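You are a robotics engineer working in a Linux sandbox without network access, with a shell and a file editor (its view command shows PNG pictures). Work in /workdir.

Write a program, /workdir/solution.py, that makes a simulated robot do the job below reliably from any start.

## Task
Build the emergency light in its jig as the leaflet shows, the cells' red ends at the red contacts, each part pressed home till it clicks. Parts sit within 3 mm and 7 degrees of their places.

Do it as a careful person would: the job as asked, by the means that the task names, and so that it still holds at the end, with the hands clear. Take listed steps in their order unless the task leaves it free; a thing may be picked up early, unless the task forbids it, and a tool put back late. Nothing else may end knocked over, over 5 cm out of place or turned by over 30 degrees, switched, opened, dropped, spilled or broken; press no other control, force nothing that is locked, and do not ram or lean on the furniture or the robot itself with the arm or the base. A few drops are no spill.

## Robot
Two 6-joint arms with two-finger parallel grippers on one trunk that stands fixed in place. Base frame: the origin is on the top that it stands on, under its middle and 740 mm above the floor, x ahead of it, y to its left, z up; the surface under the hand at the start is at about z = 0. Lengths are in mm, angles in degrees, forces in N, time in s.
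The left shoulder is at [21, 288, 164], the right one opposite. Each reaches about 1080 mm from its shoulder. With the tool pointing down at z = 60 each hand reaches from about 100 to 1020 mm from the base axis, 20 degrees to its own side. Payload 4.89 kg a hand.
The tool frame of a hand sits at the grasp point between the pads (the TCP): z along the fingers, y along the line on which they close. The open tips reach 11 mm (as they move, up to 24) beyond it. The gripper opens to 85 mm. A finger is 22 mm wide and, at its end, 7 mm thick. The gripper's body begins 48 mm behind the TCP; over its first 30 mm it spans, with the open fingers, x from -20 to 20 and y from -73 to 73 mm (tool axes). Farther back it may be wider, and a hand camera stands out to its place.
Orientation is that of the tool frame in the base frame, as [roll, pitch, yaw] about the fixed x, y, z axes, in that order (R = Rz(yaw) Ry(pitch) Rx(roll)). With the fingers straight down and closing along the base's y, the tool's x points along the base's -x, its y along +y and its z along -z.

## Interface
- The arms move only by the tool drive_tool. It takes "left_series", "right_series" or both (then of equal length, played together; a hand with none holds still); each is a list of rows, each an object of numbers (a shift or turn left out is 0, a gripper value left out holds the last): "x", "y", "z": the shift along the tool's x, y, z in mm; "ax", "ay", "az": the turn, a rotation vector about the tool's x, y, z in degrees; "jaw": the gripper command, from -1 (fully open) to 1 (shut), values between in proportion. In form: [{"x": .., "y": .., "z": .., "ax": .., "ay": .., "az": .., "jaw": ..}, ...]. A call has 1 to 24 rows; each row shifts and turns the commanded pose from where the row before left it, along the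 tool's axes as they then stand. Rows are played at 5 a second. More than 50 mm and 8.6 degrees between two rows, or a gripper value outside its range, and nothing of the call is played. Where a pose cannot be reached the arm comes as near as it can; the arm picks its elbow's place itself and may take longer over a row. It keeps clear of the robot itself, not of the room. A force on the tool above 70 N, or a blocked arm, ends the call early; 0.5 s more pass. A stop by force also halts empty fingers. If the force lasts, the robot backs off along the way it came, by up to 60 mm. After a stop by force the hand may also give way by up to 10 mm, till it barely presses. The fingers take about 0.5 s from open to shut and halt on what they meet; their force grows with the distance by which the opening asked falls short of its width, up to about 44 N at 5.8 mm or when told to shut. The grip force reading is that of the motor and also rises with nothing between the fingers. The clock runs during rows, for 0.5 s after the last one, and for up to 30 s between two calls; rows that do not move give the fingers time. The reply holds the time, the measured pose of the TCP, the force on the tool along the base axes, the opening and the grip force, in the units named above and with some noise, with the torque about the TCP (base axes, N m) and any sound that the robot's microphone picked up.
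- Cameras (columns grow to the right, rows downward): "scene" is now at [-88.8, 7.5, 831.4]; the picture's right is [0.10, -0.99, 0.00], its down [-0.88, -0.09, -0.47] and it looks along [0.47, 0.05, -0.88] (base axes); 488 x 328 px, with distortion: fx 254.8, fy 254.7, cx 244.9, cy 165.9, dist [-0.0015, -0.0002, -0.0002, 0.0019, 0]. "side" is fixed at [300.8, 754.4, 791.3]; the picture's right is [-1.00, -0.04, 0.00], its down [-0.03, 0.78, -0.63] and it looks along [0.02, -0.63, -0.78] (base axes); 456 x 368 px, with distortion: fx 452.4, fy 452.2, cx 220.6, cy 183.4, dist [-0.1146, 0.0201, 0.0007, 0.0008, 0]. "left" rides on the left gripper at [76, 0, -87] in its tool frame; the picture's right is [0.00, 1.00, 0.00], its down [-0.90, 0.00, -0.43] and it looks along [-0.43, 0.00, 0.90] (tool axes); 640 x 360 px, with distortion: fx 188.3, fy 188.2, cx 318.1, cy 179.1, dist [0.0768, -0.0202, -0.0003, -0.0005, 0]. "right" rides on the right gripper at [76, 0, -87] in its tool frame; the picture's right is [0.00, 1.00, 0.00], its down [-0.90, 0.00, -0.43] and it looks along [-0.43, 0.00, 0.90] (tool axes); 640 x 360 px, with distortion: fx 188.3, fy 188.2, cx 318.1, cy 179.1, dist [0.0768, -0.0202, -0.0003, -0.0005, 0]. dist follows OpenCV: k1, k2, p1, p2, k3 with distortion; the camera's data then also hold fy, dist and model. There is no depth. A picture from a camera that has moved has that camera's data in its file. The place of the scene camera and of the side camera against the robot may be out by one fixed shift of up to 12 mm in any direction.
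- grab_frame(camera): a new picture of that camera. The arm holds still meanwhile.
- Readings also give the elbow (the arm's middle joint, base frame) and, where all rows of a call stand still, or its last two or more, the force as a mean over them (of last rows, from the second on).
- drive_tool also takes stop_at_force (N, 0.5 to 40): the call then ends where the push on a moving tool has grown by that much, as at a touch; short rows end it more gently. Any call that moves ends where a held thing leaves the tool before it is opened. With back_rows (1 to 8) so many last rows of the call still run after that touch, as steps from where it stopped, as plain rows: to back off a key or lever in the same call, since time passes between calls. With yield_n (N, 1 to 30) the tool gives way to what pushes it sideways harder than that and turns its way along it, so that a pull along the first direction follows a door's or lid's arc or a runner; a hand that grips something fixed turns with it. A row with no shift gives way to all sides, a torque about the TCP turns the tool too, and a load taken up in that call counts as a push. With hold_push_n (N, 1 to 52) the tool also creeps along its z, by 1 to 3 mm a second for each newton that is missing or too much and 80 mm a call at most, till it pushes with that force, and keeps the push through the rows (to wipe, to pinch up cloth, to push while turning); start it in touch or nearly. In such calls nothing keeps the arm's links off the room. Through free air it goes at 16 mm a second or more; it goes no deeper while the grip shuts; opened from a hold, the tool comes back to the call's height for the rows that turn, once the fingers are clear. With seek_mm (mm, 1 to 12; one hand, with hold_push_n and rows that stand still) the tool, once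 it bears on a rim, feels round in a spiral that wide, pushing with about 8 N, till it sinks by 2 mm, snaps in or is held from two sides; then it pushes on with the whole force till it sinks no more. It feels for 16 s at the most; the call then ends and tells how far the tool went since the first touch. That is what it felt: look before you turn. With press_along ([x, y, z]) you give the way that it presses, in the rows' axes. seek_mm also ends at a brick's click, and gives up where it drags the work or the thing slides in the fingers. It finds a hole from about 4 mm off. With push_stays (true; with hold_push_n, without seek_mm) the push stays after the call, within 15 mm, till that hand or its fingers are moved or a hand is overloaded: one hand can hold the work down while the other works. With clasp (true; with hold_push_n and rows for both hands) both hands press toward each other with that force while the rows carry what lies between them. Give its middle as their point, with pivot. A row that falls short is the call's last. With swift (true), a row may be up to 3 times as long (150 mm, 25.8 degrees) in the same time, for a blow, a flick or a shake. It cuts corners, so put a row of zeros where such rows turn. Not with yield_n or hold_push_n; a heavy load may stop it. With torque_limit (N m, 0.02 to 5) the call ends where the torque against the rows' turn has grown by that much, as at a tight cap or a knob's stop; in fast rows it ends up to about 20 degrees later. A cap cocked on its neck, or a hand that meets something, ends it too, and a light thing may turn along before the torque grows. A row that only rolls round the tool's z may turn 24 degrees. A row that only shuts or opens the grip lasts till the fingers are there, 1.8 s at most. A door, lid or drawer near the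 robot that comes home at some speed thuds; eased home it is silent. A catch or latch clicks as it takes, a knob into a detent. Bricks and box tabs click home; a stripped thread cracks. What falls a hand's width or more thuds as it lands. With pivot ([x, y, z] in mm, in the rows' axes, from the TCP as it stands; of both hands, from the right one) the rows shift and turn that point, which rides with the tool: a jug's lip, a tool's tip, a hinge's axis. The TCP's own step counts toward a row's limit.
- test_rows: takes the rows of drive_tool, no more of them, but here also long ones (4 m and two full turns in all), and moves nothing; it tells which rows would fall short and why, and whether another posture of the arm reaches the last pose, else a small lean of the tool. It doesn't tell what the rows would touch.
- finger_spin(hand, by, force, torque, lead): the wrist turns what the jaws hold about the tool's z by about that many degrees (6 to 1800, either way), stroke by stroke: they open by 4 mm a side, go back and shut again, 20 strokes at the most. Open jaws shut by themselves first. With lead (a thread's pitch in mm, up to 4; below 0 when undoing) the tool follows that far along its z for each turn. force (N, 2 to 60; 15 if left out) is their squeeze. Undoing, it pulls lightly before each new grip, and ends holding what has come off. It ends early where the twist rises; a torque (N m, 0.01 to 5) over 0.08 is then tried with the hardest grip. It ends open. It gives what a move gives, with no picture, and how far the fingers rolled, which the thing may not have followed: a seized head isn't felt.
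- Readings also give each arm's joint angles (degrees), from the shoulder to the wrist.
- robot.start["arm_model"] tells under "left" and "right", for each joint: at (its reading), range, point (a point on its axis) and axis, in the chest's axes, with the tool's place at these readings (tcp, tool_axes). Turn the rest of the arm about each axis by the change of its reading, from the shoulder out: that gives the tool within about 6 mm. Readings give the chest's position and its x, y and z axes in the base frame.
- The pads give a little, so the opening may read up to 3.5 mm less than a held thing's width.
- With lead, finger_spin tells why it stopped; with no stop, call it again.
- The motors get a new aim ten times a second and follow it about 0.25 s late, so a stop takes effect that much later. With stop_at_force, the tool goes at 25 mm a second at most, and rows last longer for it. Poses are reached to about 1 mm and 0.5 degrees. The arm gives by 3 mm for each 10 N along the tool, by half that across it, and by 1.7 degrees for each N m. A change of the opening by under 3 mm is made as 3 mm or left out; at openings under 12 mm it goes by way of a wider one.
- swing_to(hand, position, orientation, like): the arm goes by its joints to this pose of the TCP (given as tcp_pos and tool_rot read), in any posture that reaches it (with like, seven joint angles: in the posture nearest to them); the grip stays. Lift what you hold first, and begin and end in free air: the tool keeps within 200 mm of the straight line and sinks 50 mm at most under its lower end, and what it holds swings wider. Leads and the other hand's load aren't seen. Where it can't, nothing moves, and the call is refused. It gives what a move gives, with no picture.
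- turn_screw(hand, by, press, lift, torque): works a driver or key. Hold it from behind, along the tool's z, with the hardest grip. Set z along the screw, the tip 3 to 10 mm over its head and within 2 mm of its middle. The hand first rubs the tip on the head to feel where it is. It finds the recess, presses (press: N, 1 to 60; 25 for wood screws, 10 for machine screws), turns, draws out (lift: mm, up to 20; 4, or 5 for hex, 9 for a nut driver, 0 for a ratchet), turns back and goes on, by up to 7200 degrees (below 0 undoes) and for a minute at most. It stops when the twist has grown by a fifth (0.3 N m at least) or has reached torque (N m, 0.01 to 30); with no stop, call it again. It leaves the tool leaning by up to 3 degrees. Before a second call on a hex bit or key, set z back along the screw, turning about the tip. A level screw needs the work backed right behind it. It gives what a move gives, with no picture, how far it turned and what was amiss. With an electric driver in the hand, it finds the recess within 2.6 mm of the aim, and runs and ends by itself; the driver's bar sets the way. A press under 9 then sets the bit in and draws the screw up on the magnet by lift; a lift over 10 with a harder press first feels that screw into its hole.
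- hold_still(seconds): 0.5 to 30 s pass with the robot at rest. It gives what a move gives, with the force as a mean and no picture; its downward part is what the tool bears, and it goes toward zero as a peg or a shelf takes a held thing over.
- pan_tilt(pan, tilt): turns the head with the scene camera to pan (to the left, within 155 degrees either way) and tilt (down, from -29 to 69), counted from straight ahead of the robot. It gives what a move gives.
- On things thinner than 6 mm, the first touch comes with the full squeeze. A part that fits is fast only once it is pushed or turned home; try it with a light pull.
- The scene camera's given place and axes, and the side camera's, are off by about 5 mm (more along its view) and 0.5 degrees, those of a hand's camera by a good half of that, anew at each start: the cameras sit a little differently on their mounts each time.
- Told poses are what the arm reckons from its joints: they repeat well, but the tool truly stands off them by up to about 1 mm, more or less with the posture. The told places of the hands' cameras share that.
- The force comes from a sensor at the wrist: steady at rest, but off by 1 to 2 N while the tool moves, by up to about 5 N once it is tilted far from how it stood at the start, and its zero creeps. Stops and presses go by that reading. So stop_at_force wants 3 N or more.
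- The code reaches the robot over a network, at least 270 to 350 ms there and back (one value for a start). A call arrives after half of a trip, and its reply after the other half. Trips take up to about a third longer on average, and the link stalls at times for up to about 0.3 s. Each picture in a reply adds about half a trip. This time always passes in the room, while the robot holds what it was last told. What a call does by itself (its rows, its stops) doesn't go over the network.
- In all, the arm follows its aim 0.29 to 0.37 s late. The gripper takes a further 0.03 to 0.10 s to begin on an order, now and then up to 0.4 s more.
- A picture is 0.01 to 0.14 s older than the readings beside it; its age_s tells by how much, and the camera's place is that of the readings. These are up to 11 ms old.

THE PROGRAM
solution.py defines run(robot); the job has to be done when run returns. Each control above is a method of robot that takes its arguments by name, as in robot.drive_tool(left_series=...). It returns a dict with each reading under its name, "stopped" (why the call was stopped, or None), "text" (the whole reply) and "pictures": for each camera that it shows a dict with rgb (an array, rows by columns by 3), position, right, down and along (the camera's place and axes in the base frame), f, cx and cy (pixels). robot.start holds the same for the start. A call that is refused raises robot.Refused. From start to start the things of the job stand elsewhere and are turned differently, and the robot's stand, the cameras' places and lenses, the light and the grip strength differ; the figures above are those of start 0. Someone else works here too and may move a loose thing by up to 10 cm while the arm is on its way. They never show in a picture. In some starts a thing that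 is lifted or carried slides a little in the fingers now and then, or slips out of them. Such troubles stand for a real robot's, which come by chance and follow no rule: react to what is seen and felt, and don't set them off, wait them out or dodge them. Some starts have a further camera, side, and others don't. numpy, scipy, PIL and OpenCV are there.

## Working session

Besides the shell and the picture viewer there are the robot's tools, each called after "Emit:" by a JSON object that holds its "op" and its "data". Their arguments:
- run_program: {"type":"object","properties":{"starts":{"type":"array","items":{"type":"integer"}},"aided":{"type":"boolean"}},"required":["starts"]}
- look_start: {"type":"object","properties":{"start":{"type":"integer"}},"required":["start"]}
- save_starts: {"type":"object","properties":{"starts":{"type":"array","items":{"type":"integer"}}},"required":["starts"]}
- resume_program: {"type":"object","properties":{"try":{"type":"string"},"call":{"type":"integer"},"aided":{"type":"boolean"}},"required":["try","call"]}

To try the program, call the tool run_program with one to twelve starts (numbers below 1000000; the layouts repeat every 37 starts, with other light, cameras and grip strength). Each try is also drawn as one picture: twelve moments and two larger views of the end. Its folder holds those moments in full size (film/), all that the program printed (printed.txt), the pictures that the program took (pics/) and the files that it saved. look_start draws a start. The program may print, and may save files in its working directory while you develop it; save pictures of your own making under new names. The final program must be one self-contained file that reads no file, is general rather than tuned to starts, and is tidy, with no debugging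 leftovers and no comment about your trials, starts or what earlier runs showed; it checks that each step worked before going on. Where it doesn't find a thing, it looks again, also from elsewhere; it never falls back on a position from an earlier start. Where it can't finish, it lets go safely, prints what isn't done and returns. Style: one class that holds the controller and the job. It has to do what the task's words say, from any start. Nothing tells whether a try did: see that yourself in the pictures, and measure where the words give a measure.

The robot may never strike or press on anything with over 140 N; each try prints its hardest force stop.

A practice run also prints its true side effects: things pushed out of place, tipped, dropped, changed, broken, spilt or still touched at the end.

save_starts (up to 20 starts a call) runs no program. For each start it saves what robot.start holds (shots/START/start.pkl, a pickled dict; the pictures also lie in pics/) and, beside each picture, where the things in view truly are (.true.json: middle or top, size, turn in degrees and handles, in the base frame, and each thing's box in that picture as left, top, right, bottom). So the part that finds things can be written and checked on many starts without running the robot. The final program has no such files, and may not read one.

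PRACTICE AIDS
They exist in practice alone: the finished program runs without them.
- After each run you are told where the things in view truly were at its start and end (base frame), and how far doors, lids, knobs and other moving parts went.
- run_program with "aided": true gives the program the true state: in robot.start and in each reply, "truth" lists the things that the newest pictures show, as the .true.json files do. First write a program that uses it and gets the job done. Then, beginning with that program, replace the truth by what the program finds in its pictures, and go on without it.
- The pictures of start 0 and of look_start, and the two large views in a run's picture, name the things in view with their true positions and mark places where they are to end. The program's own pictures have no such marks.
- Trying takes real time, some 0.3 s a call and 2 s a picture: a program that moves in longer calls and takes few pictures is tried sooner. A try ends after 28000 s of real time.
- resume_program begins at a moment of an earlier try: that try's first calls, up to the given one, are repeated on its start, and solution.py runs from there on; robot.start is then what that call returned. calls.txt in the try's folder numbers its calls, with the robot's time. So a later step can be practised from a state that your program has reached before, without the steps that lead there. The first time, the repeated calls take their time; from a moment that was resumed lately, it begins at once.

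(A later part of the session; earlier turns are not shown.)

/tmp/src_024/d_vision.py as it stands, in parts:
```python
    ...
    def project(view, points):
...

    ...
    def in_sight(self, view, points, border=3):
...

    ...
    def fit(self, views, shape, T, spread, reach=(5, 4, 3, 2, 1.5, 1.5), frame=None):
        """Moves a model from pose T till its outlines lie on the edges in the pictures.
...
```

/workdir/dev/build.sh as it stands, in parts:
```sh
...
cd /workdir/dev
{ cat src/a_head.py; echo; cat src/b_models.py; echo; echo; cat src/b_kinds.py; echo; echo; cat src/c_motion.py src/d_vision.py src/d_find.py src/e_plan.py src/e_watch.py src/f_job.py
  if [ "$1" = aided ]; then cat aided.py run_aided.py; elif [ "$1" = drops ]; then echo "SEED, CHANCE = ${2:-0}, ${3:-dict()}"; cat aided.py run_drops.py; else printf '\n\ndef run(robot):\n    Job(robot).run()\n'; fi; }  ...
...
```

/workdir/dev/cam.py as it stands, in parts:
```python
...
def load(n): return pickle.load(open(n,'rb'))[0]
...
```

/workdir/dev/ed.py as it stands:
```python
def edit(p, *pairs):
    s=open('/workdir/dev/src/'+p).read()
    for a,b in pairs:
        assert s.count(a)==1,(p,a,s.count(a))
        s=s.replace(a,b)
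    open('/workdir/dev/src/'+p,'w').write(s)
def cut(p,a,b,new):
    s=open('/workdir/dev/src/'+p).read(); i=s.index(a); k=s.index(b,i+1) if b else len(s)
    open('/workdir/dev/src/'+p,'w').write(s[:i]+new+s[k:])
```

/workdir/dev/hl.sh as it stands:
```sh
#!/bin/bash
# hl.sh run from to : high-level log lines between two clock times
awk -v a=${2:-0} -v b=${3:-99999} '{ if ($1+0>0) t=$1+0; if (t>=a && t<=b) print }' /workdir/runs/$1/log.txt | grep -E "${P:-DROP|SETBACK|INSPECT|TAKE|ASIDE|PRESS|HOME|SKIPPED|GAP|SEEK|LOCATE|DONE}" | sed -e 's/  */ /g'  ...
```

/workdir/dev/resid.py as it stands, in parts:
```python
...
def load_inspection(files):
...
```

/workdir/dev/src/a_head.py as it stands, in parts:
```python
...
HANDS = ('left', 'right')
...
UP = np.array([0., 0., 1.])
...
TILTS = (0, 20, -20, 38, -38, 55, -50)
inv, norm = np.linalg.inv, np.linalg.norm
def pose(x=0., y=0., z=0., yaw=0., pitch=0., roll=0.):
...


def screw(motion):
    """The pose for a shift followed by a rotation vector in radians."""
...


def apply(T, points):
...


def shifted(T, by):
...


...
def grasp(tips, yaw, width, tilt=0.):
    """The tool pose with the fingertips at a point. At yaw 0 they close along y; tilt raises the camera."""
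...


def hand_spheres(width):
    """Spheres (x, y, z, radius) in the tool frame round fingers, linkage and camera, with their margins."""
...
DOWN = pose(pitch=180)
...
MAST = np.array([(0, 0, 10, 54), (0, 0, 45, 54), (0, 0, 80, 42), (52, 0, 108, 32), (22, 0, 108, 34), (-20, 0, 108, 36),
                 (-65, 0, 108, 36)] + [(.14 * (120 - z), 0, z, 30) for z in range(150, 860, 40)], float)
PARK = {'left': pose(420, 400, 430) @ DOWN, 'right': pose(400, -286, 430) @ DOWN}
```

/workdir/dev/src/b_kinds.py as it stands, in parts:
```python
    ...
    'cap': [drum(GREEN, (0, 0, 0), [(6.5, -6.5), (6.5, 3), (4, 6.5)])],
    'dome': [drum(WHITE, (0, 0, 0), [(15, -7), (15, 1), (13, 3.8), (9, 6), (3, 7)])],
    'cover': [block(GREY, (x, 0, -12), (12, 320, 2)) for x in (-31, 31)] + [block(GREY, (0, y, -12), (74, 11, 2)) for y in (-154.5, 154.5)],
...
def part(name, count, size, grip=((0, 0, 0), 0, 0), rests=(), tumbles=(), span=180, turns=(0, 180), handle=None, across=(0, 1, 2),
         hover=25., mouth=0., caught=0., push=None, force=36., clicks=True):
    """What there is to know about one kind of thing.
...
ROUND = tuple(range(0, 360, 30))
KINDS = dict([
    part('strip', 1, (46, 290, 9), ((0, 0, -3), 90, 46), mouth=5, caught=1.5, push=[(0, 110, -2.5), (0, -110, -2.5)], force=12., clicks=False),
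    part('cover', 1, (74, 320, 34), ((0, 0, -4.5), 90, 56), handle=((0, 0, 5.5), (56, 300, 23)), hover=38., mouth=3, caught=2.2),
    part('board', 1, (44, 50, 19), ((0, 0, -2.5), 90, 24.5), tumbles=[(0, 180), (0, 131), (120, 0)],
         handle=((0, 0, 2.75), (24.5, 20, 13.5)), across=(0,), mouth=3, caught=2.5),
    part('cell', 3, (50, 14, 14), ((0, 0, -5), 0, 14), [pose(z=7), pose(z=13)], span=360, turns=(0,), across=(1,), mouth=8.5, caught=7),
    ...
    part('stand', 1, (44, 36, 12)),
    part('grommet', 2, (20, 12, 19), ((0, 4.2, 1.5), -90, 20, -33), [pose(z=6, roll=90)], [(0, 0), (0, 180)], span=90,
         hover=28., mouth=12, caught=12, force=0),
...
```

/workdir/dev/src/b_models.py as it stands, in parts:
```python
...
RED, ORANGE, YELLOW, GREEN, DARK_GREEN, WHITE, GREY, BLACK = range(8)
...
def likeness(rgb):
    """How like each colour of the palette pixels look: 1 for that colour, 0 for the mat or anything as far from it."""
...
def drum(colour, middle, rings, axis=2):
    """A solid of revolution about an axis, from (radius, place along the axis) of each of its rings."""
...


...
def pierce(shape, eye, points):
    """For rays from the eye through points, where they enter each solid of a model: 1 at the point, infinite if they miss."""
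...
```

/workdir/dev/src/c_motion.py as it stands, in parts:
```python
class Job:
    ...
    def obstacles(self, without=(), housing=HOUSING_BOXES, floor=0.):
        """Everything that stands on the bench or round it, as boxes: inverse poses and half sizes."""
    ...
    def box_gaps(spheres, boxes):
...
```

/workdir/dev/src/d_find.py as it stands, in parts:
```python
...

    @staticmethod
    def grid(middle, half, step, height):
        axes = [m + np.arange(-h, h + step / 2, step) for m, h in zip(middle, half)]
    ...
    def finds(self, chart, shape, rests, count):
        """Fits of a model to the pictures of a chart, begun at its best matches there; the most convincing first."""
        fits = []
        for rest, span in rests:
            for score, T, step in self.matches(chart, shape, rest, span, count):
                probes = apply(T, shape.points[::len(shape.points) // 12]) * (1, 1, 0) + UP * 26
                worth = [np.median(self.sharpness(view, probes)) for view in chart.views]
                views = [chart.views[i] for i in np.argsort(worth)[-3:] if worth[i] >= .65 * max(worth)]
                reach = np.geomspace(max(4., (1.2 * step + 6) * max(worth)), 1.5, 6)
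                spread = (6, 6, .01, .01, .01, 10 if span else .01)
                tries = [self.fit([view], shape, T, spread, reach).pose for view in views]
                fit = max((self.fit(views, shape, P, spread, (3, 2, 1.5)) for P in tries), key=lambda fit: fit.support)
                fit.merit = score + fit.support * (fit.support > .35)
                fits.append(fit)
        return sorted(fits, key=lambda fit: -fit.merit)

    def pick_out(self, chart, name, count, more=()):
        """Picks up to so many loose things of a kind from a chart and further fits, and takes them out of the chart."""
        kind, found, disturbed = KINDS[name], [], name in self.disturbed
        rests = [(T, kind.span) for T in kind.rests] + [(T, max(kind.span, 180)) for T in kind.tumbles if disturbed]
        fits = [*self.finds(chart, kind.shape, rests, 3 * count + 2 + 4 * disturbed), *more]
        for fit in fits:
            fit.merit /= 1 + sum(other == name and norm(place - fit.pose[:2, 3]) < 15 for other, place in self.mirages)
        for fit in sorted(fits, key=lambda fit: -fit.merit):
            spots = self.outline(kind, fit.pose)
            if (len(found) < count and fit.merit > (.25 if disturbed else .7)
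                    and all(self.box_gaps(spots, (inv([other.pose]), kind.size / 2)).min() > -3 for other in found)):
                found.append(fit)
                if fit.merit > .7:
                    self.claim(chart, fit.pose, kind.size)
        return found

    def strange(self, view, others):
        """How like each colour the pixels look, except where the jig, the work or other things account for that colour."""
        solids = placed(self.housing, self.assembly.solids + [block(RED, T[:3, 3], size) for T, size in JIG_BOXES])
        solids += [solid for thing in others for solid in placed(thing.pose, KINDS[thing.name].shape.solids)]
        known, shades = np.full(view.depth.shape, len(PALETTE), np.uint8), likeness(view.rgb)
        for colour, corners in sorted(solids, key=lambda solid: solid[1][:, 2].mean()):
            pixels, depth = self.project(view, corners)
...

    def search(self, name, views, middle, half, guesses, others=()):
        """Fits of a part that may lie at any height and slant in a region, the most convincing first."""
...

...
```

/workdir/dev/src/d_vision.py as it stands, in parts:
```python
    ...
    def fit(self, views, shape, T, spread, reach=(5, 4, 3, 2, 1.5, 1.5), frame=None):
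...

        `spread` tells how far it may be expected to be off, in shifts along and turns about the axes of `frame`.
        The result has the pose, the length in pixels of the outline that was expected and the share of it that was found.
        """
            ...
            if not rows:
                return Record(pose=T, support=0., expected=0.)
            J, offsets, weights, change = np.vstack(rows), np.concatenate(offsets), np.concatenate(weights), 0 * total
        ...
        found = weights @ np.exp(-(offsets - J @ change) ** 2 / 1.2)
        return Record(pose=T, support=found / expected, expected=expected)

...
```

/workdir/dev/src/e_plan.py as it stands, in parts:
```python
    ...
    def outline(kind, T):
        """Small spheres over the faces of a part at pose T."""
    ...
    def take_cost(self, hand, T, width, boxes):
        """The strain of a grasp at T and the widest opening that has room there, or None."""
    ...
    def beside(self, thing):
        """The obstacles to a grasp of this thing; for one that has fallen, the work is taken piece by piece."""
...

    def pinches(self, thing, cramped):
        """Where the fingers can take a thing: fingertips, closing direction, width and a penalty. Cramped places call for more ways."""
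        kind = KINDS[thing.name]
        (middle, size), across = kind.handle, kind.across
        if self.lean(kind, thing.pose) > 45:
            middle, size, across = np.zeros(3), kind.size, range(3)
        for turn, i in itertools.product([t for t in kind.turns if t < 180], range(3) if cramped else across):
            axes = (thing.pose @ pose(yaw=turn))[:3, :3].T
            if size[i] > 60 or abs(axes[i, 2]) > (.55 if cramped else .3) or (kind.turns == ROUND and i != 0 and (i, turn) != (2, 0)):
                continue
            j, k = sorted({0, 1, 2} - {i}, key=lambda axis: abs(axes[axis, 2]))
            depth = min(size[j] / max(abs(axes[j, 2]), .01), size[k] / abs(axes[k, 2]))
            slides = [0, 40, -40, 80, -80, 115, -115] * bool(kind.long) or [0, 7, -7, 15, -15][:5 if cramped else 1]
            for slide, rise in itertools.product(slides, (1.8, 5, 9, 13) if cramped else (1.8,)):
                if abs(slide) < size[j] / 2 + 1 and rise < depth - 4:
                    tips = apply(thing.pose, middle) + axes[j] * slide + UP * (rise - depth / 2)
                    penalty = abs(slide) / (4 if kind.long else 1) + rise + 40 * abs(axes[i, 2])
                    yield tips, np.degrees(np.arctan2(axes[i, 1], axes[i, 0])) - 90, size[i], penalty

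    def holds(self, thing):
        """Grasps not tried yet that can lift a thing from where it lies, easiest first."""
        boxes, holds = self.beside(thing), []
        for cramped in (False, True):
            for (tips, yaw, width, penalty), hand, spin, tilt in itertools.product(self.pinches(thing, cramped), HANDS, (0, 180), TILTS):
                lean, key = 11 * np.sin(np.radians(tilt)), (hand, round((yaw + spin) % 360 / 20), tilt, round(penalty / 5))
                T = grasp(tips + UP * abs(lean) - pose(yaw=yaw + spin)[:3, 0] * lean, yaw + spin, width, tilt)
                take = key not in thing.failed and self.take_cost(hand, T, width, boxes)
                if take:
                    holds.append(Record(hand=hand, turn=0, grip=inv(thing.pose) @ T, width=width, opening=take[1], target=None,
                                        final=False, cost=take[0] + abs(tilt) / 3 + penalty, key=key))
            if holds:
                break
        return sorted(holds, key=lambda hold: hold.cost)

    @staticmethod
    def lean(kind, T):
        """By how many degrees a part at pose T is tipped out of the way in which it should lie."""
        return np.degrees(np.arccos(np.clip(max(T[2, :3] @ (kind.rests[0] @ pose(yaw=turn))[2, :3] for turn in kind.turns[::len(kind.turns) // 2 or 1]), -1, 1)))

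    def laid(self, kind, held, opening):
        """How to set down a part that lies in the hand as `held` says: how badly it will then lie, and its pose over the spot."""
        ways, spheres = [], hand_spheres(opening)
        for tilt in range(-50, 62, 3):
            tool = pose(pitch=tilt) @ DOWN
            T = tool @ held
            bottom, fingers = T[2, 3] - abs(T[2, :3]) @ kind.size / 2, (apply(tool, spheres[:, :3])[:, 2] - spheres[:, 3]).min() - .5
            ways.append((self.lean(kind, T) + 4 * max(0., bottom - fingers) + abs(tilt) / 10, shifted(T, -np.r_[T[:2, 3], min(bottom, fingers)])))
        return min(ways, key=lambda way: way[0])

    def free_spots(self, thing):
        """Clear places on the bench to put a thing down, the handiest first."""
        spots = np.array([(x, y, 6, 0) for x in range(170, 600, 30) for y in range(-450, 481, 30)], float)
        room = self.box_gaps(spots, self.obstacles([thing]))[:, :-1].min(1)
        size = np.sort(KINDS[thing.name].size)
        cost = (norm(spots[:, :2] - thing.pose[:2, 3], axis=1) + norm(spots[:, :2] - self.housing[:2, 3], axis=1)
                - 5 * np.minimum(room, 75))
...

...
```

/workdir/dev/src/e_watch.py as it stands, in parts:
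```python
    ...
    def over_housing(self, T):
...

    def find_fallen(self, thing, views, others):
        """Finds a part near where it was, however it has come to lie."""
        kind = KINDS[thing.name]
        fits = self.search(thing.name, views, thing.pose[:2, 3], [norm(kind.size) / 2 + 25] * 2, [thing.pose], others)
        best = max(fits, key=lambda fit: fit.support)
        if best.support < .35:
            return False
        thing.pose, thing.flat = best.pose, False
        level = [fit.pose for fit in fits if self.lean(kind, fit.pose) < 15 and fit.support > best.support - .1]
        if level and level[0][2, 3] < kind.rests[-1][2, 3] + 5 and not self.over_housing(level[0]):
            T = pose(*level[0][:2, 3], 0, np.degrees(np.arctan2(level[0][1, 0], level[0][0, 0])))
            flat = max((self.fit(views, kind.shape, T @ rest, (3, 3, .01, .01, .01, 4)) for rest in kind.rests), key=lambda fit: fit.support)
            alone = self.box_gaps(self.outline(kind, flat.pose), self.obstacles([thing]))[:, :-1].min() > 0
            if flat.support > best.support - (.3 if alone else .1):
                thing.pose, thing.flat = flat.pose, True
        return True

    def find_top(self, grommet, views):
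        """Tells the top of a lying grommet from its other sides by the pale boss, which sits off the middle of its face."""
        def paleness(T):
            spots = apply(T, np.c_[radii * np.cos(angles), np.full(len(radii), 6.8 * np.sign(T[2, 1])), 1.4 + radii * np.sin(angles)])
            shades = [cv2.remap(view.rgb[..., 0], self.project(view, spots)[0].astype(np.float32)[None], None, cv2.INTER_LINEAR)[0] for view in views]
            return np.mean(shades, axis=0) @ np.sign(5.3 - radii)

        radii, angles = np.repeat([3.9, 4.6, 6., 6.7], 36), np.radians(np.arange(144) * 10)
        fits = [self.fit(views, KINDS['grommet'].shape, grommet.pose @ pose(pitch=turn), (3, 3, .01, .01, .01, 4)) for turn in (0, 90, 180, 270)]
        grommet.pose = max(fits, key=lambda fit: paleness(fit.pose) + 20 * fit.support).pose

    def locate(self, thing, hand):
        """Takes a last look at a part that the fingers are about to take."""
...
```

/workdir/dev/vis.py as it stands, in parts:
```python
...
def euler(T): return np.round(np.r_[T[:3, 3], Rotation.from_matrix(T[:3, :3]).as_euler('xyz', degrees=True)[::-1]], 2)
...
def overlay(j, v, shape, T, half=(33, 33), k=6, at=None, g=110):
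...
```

View /workdir/pics/a.png

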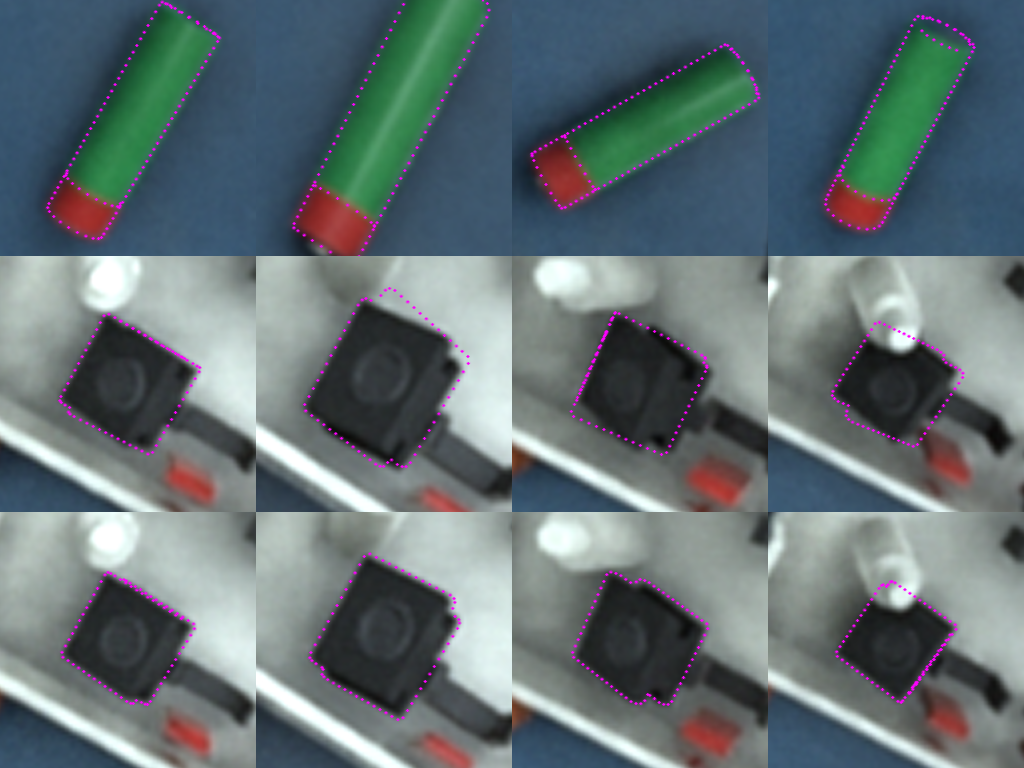

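```bash
cd /workdir/dev; export OMP_NUM_THREADS=1; cp -r src /tmp/src_025; cat > /tmp/e.py <<'EOF'
exec(open('ed.py').read())
edit('b_kinds.py',("(9, 6), (3, 7)])],","(9, 6), (3, 7)]), drum(BLACK, (0, 0, 0), [(8.3, -7.1), (8.3, -6.6)])],"))
edit('a_head.py',("(-65, 0, 108, 36)] +","(-65, 0, 108, 36), (-45, 0, 190, 62), (-55, 0, 260, 55)]\n                +"))
edit('d_vision.py',("Record(pose=T, support=0., expected=0.)","Record(pose=T, support=0., expected=0., evidence=0.)"),
 ("return Record(pose=T, support=found / expected, expected=expected)","return Record(pose=T, support=found / expected, expected=expected, evidence=found - expected / 4)"),
 ("        The result has the pose, the length in pixels of the outline that was expected and the share of it that was found.",
  "        The result has the pose, the length in pixels of the outline that was expected, the share of it that was found\n        (support) and a measure of both together (evidence)."))
edit('d_find.py',
("""            spots = self.outline(kind, fit.pose)
            if (len(found) < count and fit.merit > (.25 if disturbed else .7)
""","""            spots = self.outline(kind, fit.pose)
            if (len(found) < count and fit.merit > (.25 if disturbed else .7) and (not disturbed or self.has_room(name, fit.pose))
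"""),
("""    def strange(self""","""    def has_room(self, name, T):
        \"\"\"Whether a part can be at pose T without lying inside the jig, the leaflet or a loose thing of another kind.\"\"\"
        boxes = self.obstacles([thing for thing in self.things if thing.seated or thing.name == name], [])
        return self.box_gaps(np.r_[T[:3, 3], 0], boxes).min() > -2.5

    def strange(self"""),
("""            fits.append(fit)
        return sorted(fits, key=lambda fit: -fit.merit)

    def bench_chart""","""            fits += [fit] * bool(self.has_room(name, fit.pose))
        return sorted(fits, key=lambda fit: -fit.merit)

    def bench_chart"""))
cut('d_find.py',"    def pinches","    @staticmethod\n    def lean",'''    def pinches(self, thing, cramped):
        """Where the fingers can take a thing: a frame at their tips, the width and a penalty. Cramped places call for more ways."""
        kind = KINDS[thing.name]
        (middle, size), across = kind.handle, kind.across
        if self.lean(kind, thing.pose) > 45:
            middle, size, across = np.zeros(3), kind.size, range(3)
        for turn, i in itertools.product([t for t in kind.turns if t < 180], range(3) if cramped else across):
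            axes = (thing.pose @ pose(yaw=turn))[:3, :3].T
            slant = np.degrees(np.arcsin(np.clip(axes[i, 2], -1, 1)))
            if size[i] > 60 or abs(slant) > (46 if cramped else 25) or (kind.turns == ROUND and i != 0 and (i, turn) != (2, 0)):
                continue
            frame = pose(*apply(thing.pose, middle), np.degrees(np.arctan2(axes[i, 1], axes[i, 0])) - 90, 0, slant)
            steep = abs(axes @ frame[:3, 2])
            j, k = sorted({0, 1, 2} - {i}, key=lambda axis: steep[axis])
            depth = min(size[j] / max(steep[j], .01), size[k] / steep[k])
            slides = [0, 40, -40, 80, -80, 115, -115] * bool(kind.long) or [0, 7, -7, 15, -15][:5 if cramped else 1]
            for slide, rise in itertools.product(slides, (1.8, 5, 9, 13) if cramped else (1.8,)):
                if abs(slide) < size[j] / 2 + 1 and rise < depth - 4:
                    penalty = abs(slide) / (4 if kind.long else 1) + rise + abs(slant) / 2
                    yield shifted(frame @ pose(z=rise - depth / 2), axes[j] * slide), size[i], penalty

    def holds(self, thing):
        """Grasps not tried yet that can lift a thing from where it lies, easiest first."""
        boxes, holds = self.beside(thing), []
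        for cramped in (False, True):
            for (frame, width, penalty), hand, spin, tilt in itertools.product(self.pinches(thing, cramped), HANDS, (0, 180), TILTS):
                lean = 11 * np.sin(np.radians(tilt))
                T = frame @ pose(yaw=spin) @ grasp((-lean, 0, abs(lean)), 0, width, tilt)
                key = hand, round(np.degrees(np.arctan2(T[1, 1], T[0, 1])) / 20), tilt, round(penalty / 5)
                take = key not in thing.failed and self.take_cost(hand, T, width, boxes)
                if take:
                    holds.append(Record(hand=hand, turn=0, grip=inv(thing.pose) @ T, width=width, opening=take[1], target=None,
                                        final=False, cost=take[0] + abs(tilt) / 3 + penalty, key=key))
            if holds:
                break
        return sorted(holds, key=lambda hold: hold.cost)

''')
cut('d_find.py',"    def laid","    def free_spots",'''    def laid(self, kind, held, opening):
        """How to set down a part that lies in the hand as `held` says: how badly it will then lie, and its pose over the spot.

        One that cannot be turned far enough to drop back onto its base is stood squarely on its side, for a second go.
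        """
        ways, spheres = [], hand_spheres(opening)
        for tilt in range(-48, 61, 2):
            tool = pose(pitch=tilt) @ DOWN
            T = tool @ held
            bottom, fingers = T[2, 3] - abs(T[2, :3]) @ kind.size / 2, (apply(tool, spheres[:, :3])[:, 2] - spheres[:, 3]).min() - .5
            lean = self.lean(kind, T)
            ways.append((min(lean + 60 * (lean > 45), 60 + 3 * abs(lean - 90)) + 4 * max(0., bottom - fingers) + abs(tilt) / 10,
                         shifted(T, -np.r_[T[:2, 3], min(bottom, fingers)])))
        return min(ways, key=lambda way: way[0])

''')
cut('e_watch.py',"    def find_fallen","    def find_top",'''    def find_fallen(self, thing, views, others):
        """Finds a part near where it was, however it has come to lie."""
        kind = KINDS[thing.name]
        fits = self.search(thing.name, views, thing.pose[:2, 3], [norm(kind.size) / 2 + 25] * 2, [thing.pose], others)
        fits = sorted((fit for fit in fits if fit.support > .35), key=lambda fit: -fit.evidence)
        if not fits:
            return False
        thing.pose, thing.flat = fits[0].pose, False
        starts = [T for fit in fits[:6] if not self.over_housing(fit.pose) for T in self.resting(kind, fit.pose)]
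        if starts:
            still = max((self.fit(views, kind.shape, T, (3, 3, .01, .01, .01, 4)) for T in starts), key=lambda fit: fit.evidence)
            flat = self.lean(kind, still.pose) < 1
            alone = self.box_gaps(self.outline(kind, still.pose), self.obstacles([thing]))[:, :-1].min() > 0
            if still.evidence > fits[0].evidence * (.55 if flat and alone else .85):
                thing.pose, thing.flat = still.pose, flat
        return True

    @staticmethod
    def resting(kind, T):
        """The poses near T in which a part lies still on the bench."""
        for rest in kind.rests + kind.tumbles:
            up = max((T[:3, :3] @ (rest @ pose(yaw=turn))[2, :3] for turn in kind.turns), key=lambda up: up[2])
            if up[2] > .9 and T[2, 3] < rest[2, 3] + 10:
                axis = np.cross(up, UP)
                P = screw(np.r_[0, 0, 0, axis / (norm(axis) + 1e-9) * np.arccos(min(up[2], 1))]) @ T
                P[:3, 3] = *T[:2, 3], rest[2, 3]
                yield P

''')
EOF
python3 /tmp/e.py; cat > /tmp/ev.py <<'EOF'
exec(open('resid.py').read())
import os
S=pickle.load(open('/tmp/insp.pkl','rb'))
ks=eval(os.environ.get('KS','range(len(S))'))
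for k in list(ks)[int(os.environ['K'])::2]:
    j,views,thing,t=load_inspection(S[k]); t0=time.time()
    ok=j.find_fallen(thing,views,[x for x in j.things if x is not thing and not x.seated]); kind=KINDS[thing.name]
    tilt=np.degrees(np.arccos(np.clip(thing.pose[2,2],-1,1)))
    if thing.name=='grommet': lean=j.lean(kind,thing.pose)
    e=thing.pose[:3,3]-t['centre'] if t else np.zeros(3)
    bad=not ok or norm(e)>2.2 or t and thing.name not in('cell','grommet') and abs(tilt-t['tilt'])>4 or t is None or (t['centre'][2]<10 and t['tilt'] in (0,90) and not thing.flat)
    if bad or os.environ.get('ALL'): print(k,thing.name[:4],'' if ok else 'NOTFOUND',e.round().astype(int),'tilt %.0f'%tilt,t and t['tilt'],'flat' if thing.flat else '','z%.0f'%thing.pose[2,3],flush=True)
EOF
cat > ev.sh <<'EOF'
#!/bin/bash
cd /workdir/dev; export OMP_NUM_THREADS=1
(K=0 python3 - < ${1:-/tmp/ev.py} > /tmp/o0.txt 2>&1 &  K=1 python3 - < ${1:-/tmp/ev.py} > /tmp/o1.txt 2>&1; wait); cat /tmp/o0.txt /tmp/o1.txt | sort -n | sed -e 's/  */ /g' | cut -c1-${W:-200} | paste -sd'|'
EOF
chmod +x ev.sh; time KS='[k for k in range(len(S)) if not 111<k<130]' ./ev.sh
```

```text
6 grom [-25 -11 4] tilt 90 0 z19|7 grom [-25 -13 5] tilt 90 0 z20|13 cap [0 0 2] tilt 85 90 z8|15 dome [ 1 -1 8] tilt 18 180 z15|16 dome [0 0 8] tilt 19 180 z15|17 dome [ 0 -1 8] tilt 17 180 z15|18 dome [0 0 8] tilt 17 180 z15|19 dome [0 0 0] tilt 13 None z15|20 dome [0 0 6] tilt 6 180 z13|23 dome [0 0 8] tilt 9 180 z15|24 dome [0 0 0] tilt 4 None z13|25 dome [0 0 0] tilt 14 None z15|26 dome [-1 -1 9] tilt 20 180 z16|27 dome [1 0 8] tilt 12 180 z15|28 dome [1 1 8] tilt 16 180 z15|29 dome [1 0 9] tilt 14 180 z16|33 fuse [0 0 0] tilt 1 None z5|47 grom [ 1 -2 1] tilt 86 90 z11|55 dome NOTFOUND [62 31 2] tilt 63 0 flat z44|56 dome NOTFOUND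 [64 15 -1] tilt 63 0 flat z41|57 dome NOTFOUND [63 44 0] tilt 62 0 flat z42|58 dome NOTFOUND [60 60 4] tilt 61 0 flat z46|59 dome NOTFOUND [62 24 1] tilt 62 0 flat z43|60 dome NOTFOUND [ 72 22 -16] tilt 62 0 flat z26|61 dome NOTFOUND [62 34 1] tilt 62 0 flat z43|62 cove [ 32 -91 1] tilt 22 22 z29|73 fuse [ 1 -6 -2] tilt 11 104 z11|81 cove [-2 0 -6] tilt 12 22 z22|82 cove [ 2 -2 -13] tilt 18 22 z15|83 cove [ 1 -1 -5] tilt 21 22 z23|84 grom [ 3 -1 -4] tilt 90 90 flat z6|92 cap [0 1 1] tilt 89 90 z7|94 dome [0 0 9] tilt 20 180 z16|96 dome [0 0 0] tilt 179 None z7|97 dome [0 0 0] tilt 10 None z15|98 dome [0 0 0] tilt 1 None z15|99 dome [0 0 9] tilt 19 180 z16|100 dome [-1 0 9] tilt 18 180 z16|101 dome [-2 -1 9] tilt 18 180 z16|102 dome [0 0 0] tilt 19 None z16|103 dome [-1 1 10] tilt 19 180 z17|105 grom [-1 0 3] tilt 74 56 z17|106 grom [0 0 3] tilt 76 62 z17|135 cap [0 0 0] tilt 6 0 z16|137 dome [0 0 6] tilt 1 180 z13|138 dome [0 0 0] tilt 19 None z15|139 dome [ 0 -1 8] tilt 15 180 z15|140 dome [-1 1 8] tilt 18 180 z15|141 dome [-1 0 9] tilt 19 180 z16|142 dome [1 0 7] tilt 1 180 z14|144 dome [0 0 0] tilt 19 None z16|149 dome [0 0 0] tilt 14 None z15|151 dome NOTFOUND [ 2 12 5] tilt 0 95 flat z24Traceback (most recent call last):
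  File "/tmp/e.py", line 27, in <module>
    cut('d_find.py',"    def pinches","    @staticmethod\n    def lean",'''    def pinches(self, thing, cramped):
    ~~~^^^^^^^^^^^^^^^^^^^^^^^^^^^^^^^^^^^^^^^^^^^^^^^^^^^^^^^^^^^^^^^^^^^^^^^^^^^^^^^^^^^^^^^^^^^^^^^^^^^^^^^^^^
            """Where the fingers can take a thing: a frame at their tips, the width and a penalty. Cramped places call for more ways."""
            ^^^^^^^^^^^^^^^^^^^^^^^^^^^^^^^^^^^^^^^^^^^^^^^^^^^^^^^^^^^^^^^^^^^^^^^^^^^^^^^^^^^^^^^^^^^^^^^^^^^^^^^^^^^^^^^^^^^^^^^^^^^^
    ...<34 lines>...
    
    
    ''')
    ^^^^
  File "<string>", line 8, in cut
ValueError: substring not found

real	2m10.322s
user	4m11.563s
sys	0m4.658s
```

```bash
cd /workdir/dev; export OMP_NUM_THREADS=1; grep -c has_room src/d_find.py; python3 - <<'EOF'
s=open('/tmp/e.py').read()
s="exec(open('ed.py').read())\n"+s[s.index("cut('d_find.py',\"    def pinches\""):].replace("cut('d_find.py'","cut('e_plan.py'")
open('/tmp/e2.py','w').write(s)
EOF
python3 /tmp/e2.py && time KS='[k for k in range(len(S)) if not 111<k<130]' ./ev.sh
```

```text
3
6 grom [-25 -11 4] tilt 90 0 z19|7 grom [-25 -13 5] tilt 90 0 z20|13 cap [0 0 1] tilt 90 90 z7|19 dome [0 0 0] tilt 180 None z7|24 dome [0 0 0] tilt 180 None z7|25 dome [0 0 0] tilt 180 None z7|33 fuse [0 0 0] tilt 180 None z11|47 grom [ 1 -2 -4] tilt 90 90 flat z6|48 grom [ 1 -1 -4] tilt 90 90 flat z6|55 dome NOTFOUND [62 31 2] tilt 63 0 flat z44|56 dome NOTFOUND [64 15 -1] tilt 63 0 flat z41|57 dome NOTFOUND [63 44 0] tilt 62 0 flat z42|58 dome NOTFOUND [60 60 4] tilt 61 0 flat z46|59 dome NOTFOUND [62 24 1] tilt 62 0 flat z43|60 dome NOTFOUND [ 72 22 -16] tilt 62 0 flat z26|61 dome NOTFOUND [62 34 1] tilt 62 0 flat z43|62 cove [ 32 -91 1] tilt 22 22 z29|73 fuse [ 1 -1 4] tilt 90 104 z17|81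 cove [-65 -44 -5] tilt 2 22 z23|82 cove [ 2 -2 -13] tilt 18 22 z15|83 cove [ 1 -1 -5] tilt 21 22 z23|86 grom [2 1 2] tilt 87 90 z12|92 cap [-1 1 1] tilt 90 90 z7|93 cap [ 0 0 -1] tilt 180 0 z6|96 dome [0 0 0] tilt 180 None z7|97 dome [0 0 0] tilt 180 None z7|98 dome [0 0 0] tilt 180 None z7|102 dome [0 0 0] tilt 180 None z7|105 grom [-1 0 3] tilt 74 56 z17|130 stri [-1 0 4] tilt 28 16 z15|131 stri [-1 0 3] tilt 28 16 z14|135 cap [0 0 0] tilt 6 0 z16|138 dome [0 0 0] tilt 180 None z7|144 dome [0 0 0] tilt 180 None z7|149 dome [0 0 0] tilt 180 None z7|151 dome NOTFOUND [ 2 12 5] tilt 0 95 flat z24
real	2m24.248s
user	4m38.351s
sys	0m5.065s
```

```bash
cd /workdir/dev; export OMP_NUM_THREADS=1; python3 - <<'EOF'
exec(open('ed.py').read())
edit('b_kinds.py',("[pose(z=6, roll=90)], [(0, 0), (0, 180)], span=90,","[pose(z=6, roll=90)], [(0, 0), (0, 180), (90, 0)], span=90,"))
EOF
cat > /tmp/x.py <<'EOF'
exec(open('resid.py').read())
import os
S=pickle.load(open('/tmp/insp.pkl','rb'))
for k in [93,130,81,82,83,62,44,105,73,151][int(os.environ['K'])::2]:
    j,views,thing,t=load_inspection(S[k]); kind=KINDS[thing.name]; got=[]; old=j.fit
    j.fit=lambda *a,**kw:(got.append(old(*a,**kw)),got[-1])[1]
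    j.find_fallen(thing,views,[x for x in j.things if x is not thing and not x.seated])
    seen=set(); out=[]
    for f in sorted(got,key=lambda f:-f.evidence):
        e=tuple((f.pose[:3,3]-t['centre']).round().astype(int).tolist()); tl=round(np.degrees(np.arccos(np.clip(f.pose[2,2],-1,1))))
        if (e,tl//4) in seen: continue
        seen.add((e,tl//4)); out.append('%s t%d s%d l%d m%d'%(str(e).replace(' ',''),tl,100*f.support,f.expected,100*getattr(f,'merit',0)))
    print(k,thing.name,t['tilt'],'; '.join(out[:6]))
EOF
W=330 ./ev.sh /tmp/x.py | tr '|' '\n'
```

```text
44 cover 22 (0,0,1) t22 s76 l4320 m98; (-78,-81,8) t0 s49 l5249 m79; (-3,1,-18) t7 s33 l4357 m21; (-4,0,2) t10 s29 l4368 m22; (56,-78,-6) t24 s29 l3173 m22; (56,-76,-6) t23 s28 l3192 m23
62 cover 22 (32,-91,1) t22 s57 l3463 m78; (31,-89,2) t22 s57 l3484 m79; (-80,-120,8) t1 s42 l5136 m72; (-80,-83,8) t1 s40 l4996 m62; (27,-83,14) t2 s44 l3163 m65; (29,-91,14) t1 s43 l3093 m65
73 fuse 104 (1,-1,4) t90 s58 l547 m102; (1,-1,3) t89 s58 l537 m105; (1,-6,-2) t11 s66 l395 m131; (0,-6,-3) t10 s64 l415 m148; (0,-4,5) t170 s42 l641 m82; (1,-9,-1) t91 s46 l514 m89
81 cover 22 (-65,-44,-5) t2 s36 l5269 m66; (-2,0,-6) t12 s39 l4446 m74; (-3,0,-4) t12 s36 l4460 m69; (-1,-7,-8) t11 s36 l4470 m68; (7,-13,-26) t7 s32 l4364 m34; (-16,-3,17) t15 s29 l4739 m27
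82 cover 22 (2,-2,-13) t18 s36 l5238 m68; (-63,-28,-7) t4 s34 l4654 m28; (-63,-18,-7) t4 s34 l4706 m27; (-4,2,4) t15 s31 l5462 m30; (-4,1,7) t18 s31 l5474 m29; (-4,2,4) t16 s30 l5457 m32
83 cover 22 (1,-1,-5) t21 s44 l5320 m77; (-63,-28,-6) t5 s35 l4635 m63; (-63,-19,-6) t5 s34 l4708 m28; (-4,1,8) t20 s33 l5433 m28; (-5,2,2) t13 s31 l5425 m31; (-4,1,6) t16 s31 l5455 m29
93 cap 0 (0,0,-2) t178 s90 l202 m149; (0,0,1) t2 s90 l202 m149; (0,0,-1) t180 s81 l204 m0; (0,0,0) t0 s79 l199 m0; (0,0,1) t91 s68 l221 m140; (0,0,1) t93 s67 l221 m126
105 grommet 56 (-1,0,3) t74 s67 l447 m127; (-1,-1,2) t95 s63 l492 m132; (-1,-1,3) t85 s64 l466 m133; (-1,-1,1) t95 s61 l490 m124; (-1,-1,2) t85 s63 l465 m125; (-1,0,3) t106 s64 l445 m135
130 strip 16 (-1,0,4) t28 s83 l3834 m123; (0,0,0) t17 s85 l3323 m139; (-2,0,7) t2 s70 l4017 m126; (-2,0,6) t9 s65 l3779 m113; (0,0,-6) t0 s46 l3903 m0; (-5,3,26) t4 s32 l4005 m39
151 dome 95 (1,12,7) t14 s18 l421 m30
```

```bash
cd /workdir/dev; export OMP_NUM_THREADS=1; W=130 ./hl.sh 025_start9 150 1040 | grep -v "GAP\|LOCATE" | tail -22; cat > /tmp/x.py <<'EOF'
exec(open('resid.py').read())
S=pickle.load(open('/tmp/insp.pkl','rb'))
rows=[]
for k in (6,151):
    j,views,thing,t=load_inspection(S[k]); j.find_fallen(thing,views,[x for x in j.things if x is not thing and not x.seated]); print(euler(thing.pose),[(x.name,euler(x.pose)[:3]) for x in j.things if x.name==thing.name])
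    rows.append(np.hstack([overlay(j,v,KINDS[thing.name].shape,thing.pose,(43,43),3) for v in views[:4]]))
cv2.imwrite('/workdir/pics/a.png',np.vstack(rows)[...,::-1])
EOF
python3 - < /tmp/x.py
```

```text
 488.1 INSPECT grommet [ 0.6 0.1 -0.3] 40.3 tilt 90 sup 0.42 len 411 FALLEN lean 3 [231. -30. 15.]
 506.6 TAKE grommet ('left', 15, 0, 1) False 6 True
 506.6 ASIDE grommet
 546.2 INSPECT grommet [-0.1 0.3 -0.3] 40.0 tilt 90 sup 0.49 len 381 FALLEN lean 2 [231. -31. 15.]
 564.6 TAKE grommet ('left', 15, 0, 1) False 6 True
 564.6 ASIDE grommet
 604.8 INSPECT grommet [ 0.5 -0.2 0.1] -140.2 tilt 90 sup 0.49 len 380 FALLEN lean 2 [230. -30. 15.]
 623.4 TAKE grommet ('left', 15, 0, 0) False 5 True
 623.4 ASIDE grommet
 662.7 INSPECT grommet [-0.1 0.3 -0.5] 52.9 tilt 76 sup 0.40 len 425 FALLEN lean 20 [223. -33. 13.]
 681.3 TAKE grommet ('left', 16, 0, 2) False 14 True
 681.3 ASIDE grommet
 724.3 INSPECT grommet [ 0.5 0.2 -0.6] 161.3 tilt 89 sup 0.50 len 375 FALLEN lean 4 [230. -32. 14.]
 742.5 TAKE grommet ('left', 17, 0, 1) False 7 True
 742.5 ASIDE grommet
 SETBACK the grommet does not come to lie as needed
 885.5 INSPECT grommet [-14. 12.2 -9. ] -0.0 tilt 0 sup 0.34 len 481 flat [335. 240. 6.]
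 SETBACK no hand can take the grommet
1023.2 INSPECT grommet [-24.7 -12.6 5.2] -89.8 tilt 0 sup 0.22 len 388 FALLEN lean 12 [324. 215. 20.]
 SETBACK the fingers did not close on the grommet
 SETBACK the grommet could not be fitted
1039.6 SKIPPED grommet
[324.1  216.6   18.61 -90.16   1.81  90.14] [('grommet', array([349.35, 229.73,  14.5 ])), ('grommet', array([324.1 , 216.6 ,  18.61]))]
[351.75 -49.65  23.52   0.2    0.11  -0.3 ] [('dome', array([ 218.18, -315.05,    7.  ])), ('dome', array([351.75, -49.65,  23.52]))]
```

View /workdir/pics/a.png

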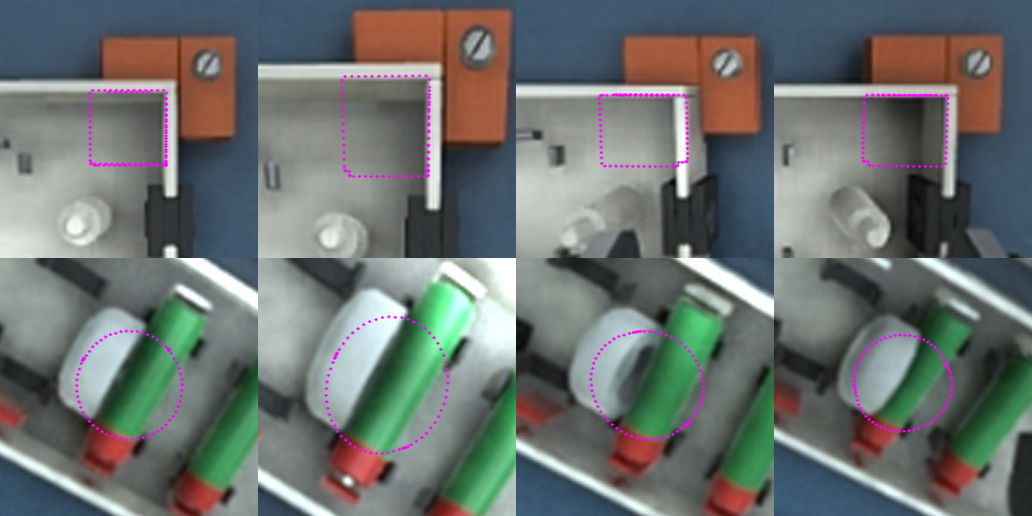

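```bash
cd /workdir/dev; export OMP_NUM_THREADS=1; python3 - <<'EOF'
exec(open('ed.py').read())
edit('b_kinds.py',("part('strip', 1, (46, 290, 9), ((0, 0, -3), 90, 46), mouth=5, caught=1.5, push","part('strip', 1, (46, 290, 9), ((0, 0, -3), 90, 46), tumbles=[(0, 17), (0, -17)], mouth=5, caught=1.5,\n         push"),
("handle=((0, 0, 5.5), (56, 300, 23)), hover=38.,","tumbles=[(0, 22), (0, -22)], handle=((0, 0, 5.5), (56, 300, 23)),\n         hover=38.,"))
edit('d_find.py',("    def search(self",'''    def tint(self, views, shape, T):
        """How well pictures agree with the colours of a model at pose T, from 0 to 1."""
        points = shape.points[::len(shape.points) // 60]
        points = points + (shape.middles[shape.solid[::len(shape.points) // 60]] - points) * .4
        shares = []
        for view in views:
            shown = points[self.in_sight(view, apply(T, points))]
            colours = shape.colours[pierce(shape, apply(inv(T), view.pose[:3, 3]), shown).argmin(1)]
            columns, rows = self.project(view, apply(T, shown))[0].round().astype(int).T
            shares += list(likeness(view.rgb[rows, columns])[np.arange(len(shown)), colours])
        return float(np.mean(shares)) if shares else 0.

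    def search(self'''))
EOF
cat > /tmp/x.py <<'EOF'
exec(open('resid.py').read())
import os
S=pickle.load(open('/tmp/insp.pkl','rb'))
for k in [1,6,7,8,13,16,31,37,39,43,44,45,47,62,63,64,66,71,73,77,81,82,83,88,90,105,108,130,135,145,148,153][int(os.environ['K'])::2]:
    j,views,thing,t=load_inspection(S[k]); kind=KINDS[thing.name]; got=[]; old=j.fit
    j.fit=lambda *a,**kw:(got.append(old(*a,**kw)),got[-1])[1]
    j.find_fallen(thing,views,[x for x in j.things if x is not thing and not x.seated])
    got=[f for f in sorted(got,key=lambda f:-f.evidence) if f.support>.3]
    good=[f for f in got if norm(f.pose[:3,3]-t['centre'])<4][:1]; bad=[f for f in got if norm(f.pose[:3,3]-t['centre'])>10][:1]
    d=lambda f:'s%d e%d t%d'%(100*f.support,f.evidence,100*j.tint(views,kind.shape,f.pose))
    print(k,thing.name[:4],*map(d,good),'/',*map(d,bad))
EOF
W=330 ./ev.sh /tmp/x.py
```

```text
1 grom s81 e274 t90 /|6 grom / s58 e223 t24|7 grom / s55 e154 t18|8 boar s95 e599 t22 / s41 e139 t23|13 cap s87 e136 t42 /|16 dome s81 e374 t33 /|31 boar s65 e669 t58 / s56 e258 t29|37 cell s81 e397 t69 / s32 e56 t49|39 cell s79 e393 t66 / s65 e282 t54|43 dome s94 e305 t92 /|44 cove s76 e2212 t69 / s49 e1295 t37|45 cove s74 e2167 t74 / s34 e468 t43|47 grom s70 e177 t87 /|62 cove / s57 e1131 t49|63 cove s79 e2224 t66 / s70 e1873 t60|64 cove s68 e2212 t81 / s58 e1715 t74|66 grom s80 e374 t91 /|71 boar s57 e474 t60 / s44 e138 t31|73 fuse s58 e180 t62 / s42 e84 t56|77 term s78 e510 t79 / s47 e174 t62|81 cove / s36 e626 t43|82 cove / s36 e577 t60|83 cove / s35 e486 t56|88 boar s56 e442 t58 / s44 e133 t31|90 cell s72 e295 t75 /|105 grom s67 e188 t92 /|108 cell s74 e322 t74 / s55 e215 t60|130 stri s83 e2258 t71 / s60 e1162 t54|135 cap s59 e67 t40 / s35 e21 t38|145 dome s79 e231 t84 /|148 dome s94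 e315 t89 /|153 cove s75 e2634 t75 / s43 e982 t53
```

```bash
cd /workdir/dev; export OMP_NUM_THREADS=1; cat > /tmp/x.py <<'EOF'
exec(open('resid.py').read())
S=pickle.load(open('/tmp/insp.pkl','rb'))
j,views,thing,t=load_inspection(S[82]); kind=KINDS['cover']
T=pose(414,-45,28,0,22)
for v in views: print('%.2f'%j.fit([v],kind.shape,T,(1,1,1,.3,.3,.3),(2,1.5)).support,end=' ')
f=j.fit(views,kind.shape,T,(2,2,2,1,1,1),(3,2,1.5)); print(euler(f.pose),f.support,f.expected,f.evidence)
cv2.imwrite('/workdir/pics/a.png',np.vstack([overlay(j,v,kind.shape,T,(230,110),2,at=np.array(t['centre'])) for v in views[1:3]])[...,::-1])
EOF
python3 - < /tmp/x.py
```

```text
0.73 0.72 0.80 0.83 0.77 [414.61 -45.12  29.29   0.36  22.57   0.22] 0.6395325101545836 5431.202156875324 2115.6298093246337
```

View /workdir/pics/a.png

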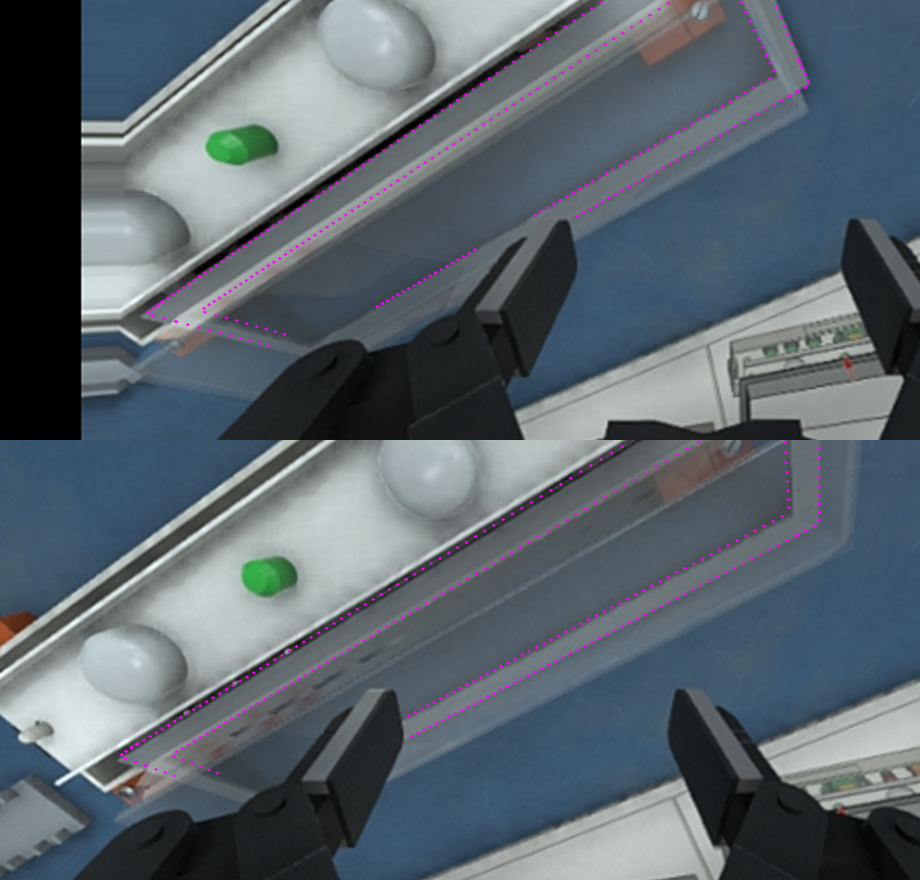

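```bash
cd /workdir/dev; export OMP_NUM_THREADS=1; cat > /tmp/e.py <<'EOF'
exec(open('ed.py').read())
cut('d_find.py',"        fits = []\n        for score, T in starts:","    def bench_chart",'''        return sorted((self.free_fit(name, views, T, score) for score, T in starts), key=lambda fit: -fit.merit)

    def free_fit(self, name, views, T, score=0.):
        """Fits a part that may lie at any slant. The fit counts for less if its colours are amiss, and for nothing without room."""
        kind = KINDS[name]
        slant = 3 if kind.long else 12
        fit = self.fit(views, kind.shape, T, (4, 4, 4, slant, slant, slant), (8, 6, 5, 4, 3, 2, 1.5, 1.5))
        trust = min(1., .3 + 1.5 * self.tint(views, kind.shape, fit.pose)) * self.has_room(name, fit.pose)
        fit.merit, fit.worth = (score + fit.support * (fit.support > .35)) * trust, fit.evidence * trust
        return fit

    def polish(self, name, views, fits):
        """Adds fits that begin at random poses round the best ones so far, and returns all with the worthiest first."""
        kind, chance = KINDS[name], np.random.default_rng(0)
        scatter = np.r_[np.maximum(kind.size / 12, 3), np.minimum(.3, 14 / (kind.size[[1, 0, 0]] + kind.size[[2, 2, 1]] / 2))]
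        scatter[5] = min(scatter[3:])
        for rank in (0, 1, 2, 3, 0, 0):
            fits = sorted(fits, key=lambda fit: -fit.worth)
            fits += [self.free_fit(name, views, fits[rank].pose @ screw(chance.normal(0, scatter))) for _ in range(10)]
        return sorted(fits, key=lambda fit: -fit.worth)

''')
edit('e_watch.py',("        fits = sorted((fit for fit in fits if fit.support > .35), key=lambda fit: -fit.evidence)\n",
"        fits = [fit for fit in self.polish(thing.name, views, fits) if fit.support > .35 and fit.worth > 0]\n"))
EOF
python3 /tmp/e.py && time KS='[k for k in range(len(S)) if not 111<k<130 and not 55<k<62 and not 94<k<104 and not 137<k<145 and not 16<k<30]' ./ev.sh
```

```text
6 grom [-25 -11 4] tilt 90 0 z19|7 grom [-13 11 3] tilt 95 0 z18|13 cap [0 0 1] tilt 90 90 z7|33 fuse [0 0 0] tilt 180 None z13|55 dome [ 84 -14 -44] tilt 74 0 z-2|91 cell [1 0 0] tilt 28 0 z7|92 cap [-1 1 1] tilt 90 90 z7|130 stri [-1 0 4] tilt 28 16 z15|131 stri [-1 0 3] tilt 28 16 z14|132 stri [-1 0 4] tilt 28 16 z15|135 cap [ 0 0 -1] tilt 4 0 z15|149 dome [0 0 0] tilt 180 None z7|151 dome [0 3 0] tilt 91 95 z19
real	3m38.189s
user	6m54.561s
sys	0m4.937s
```

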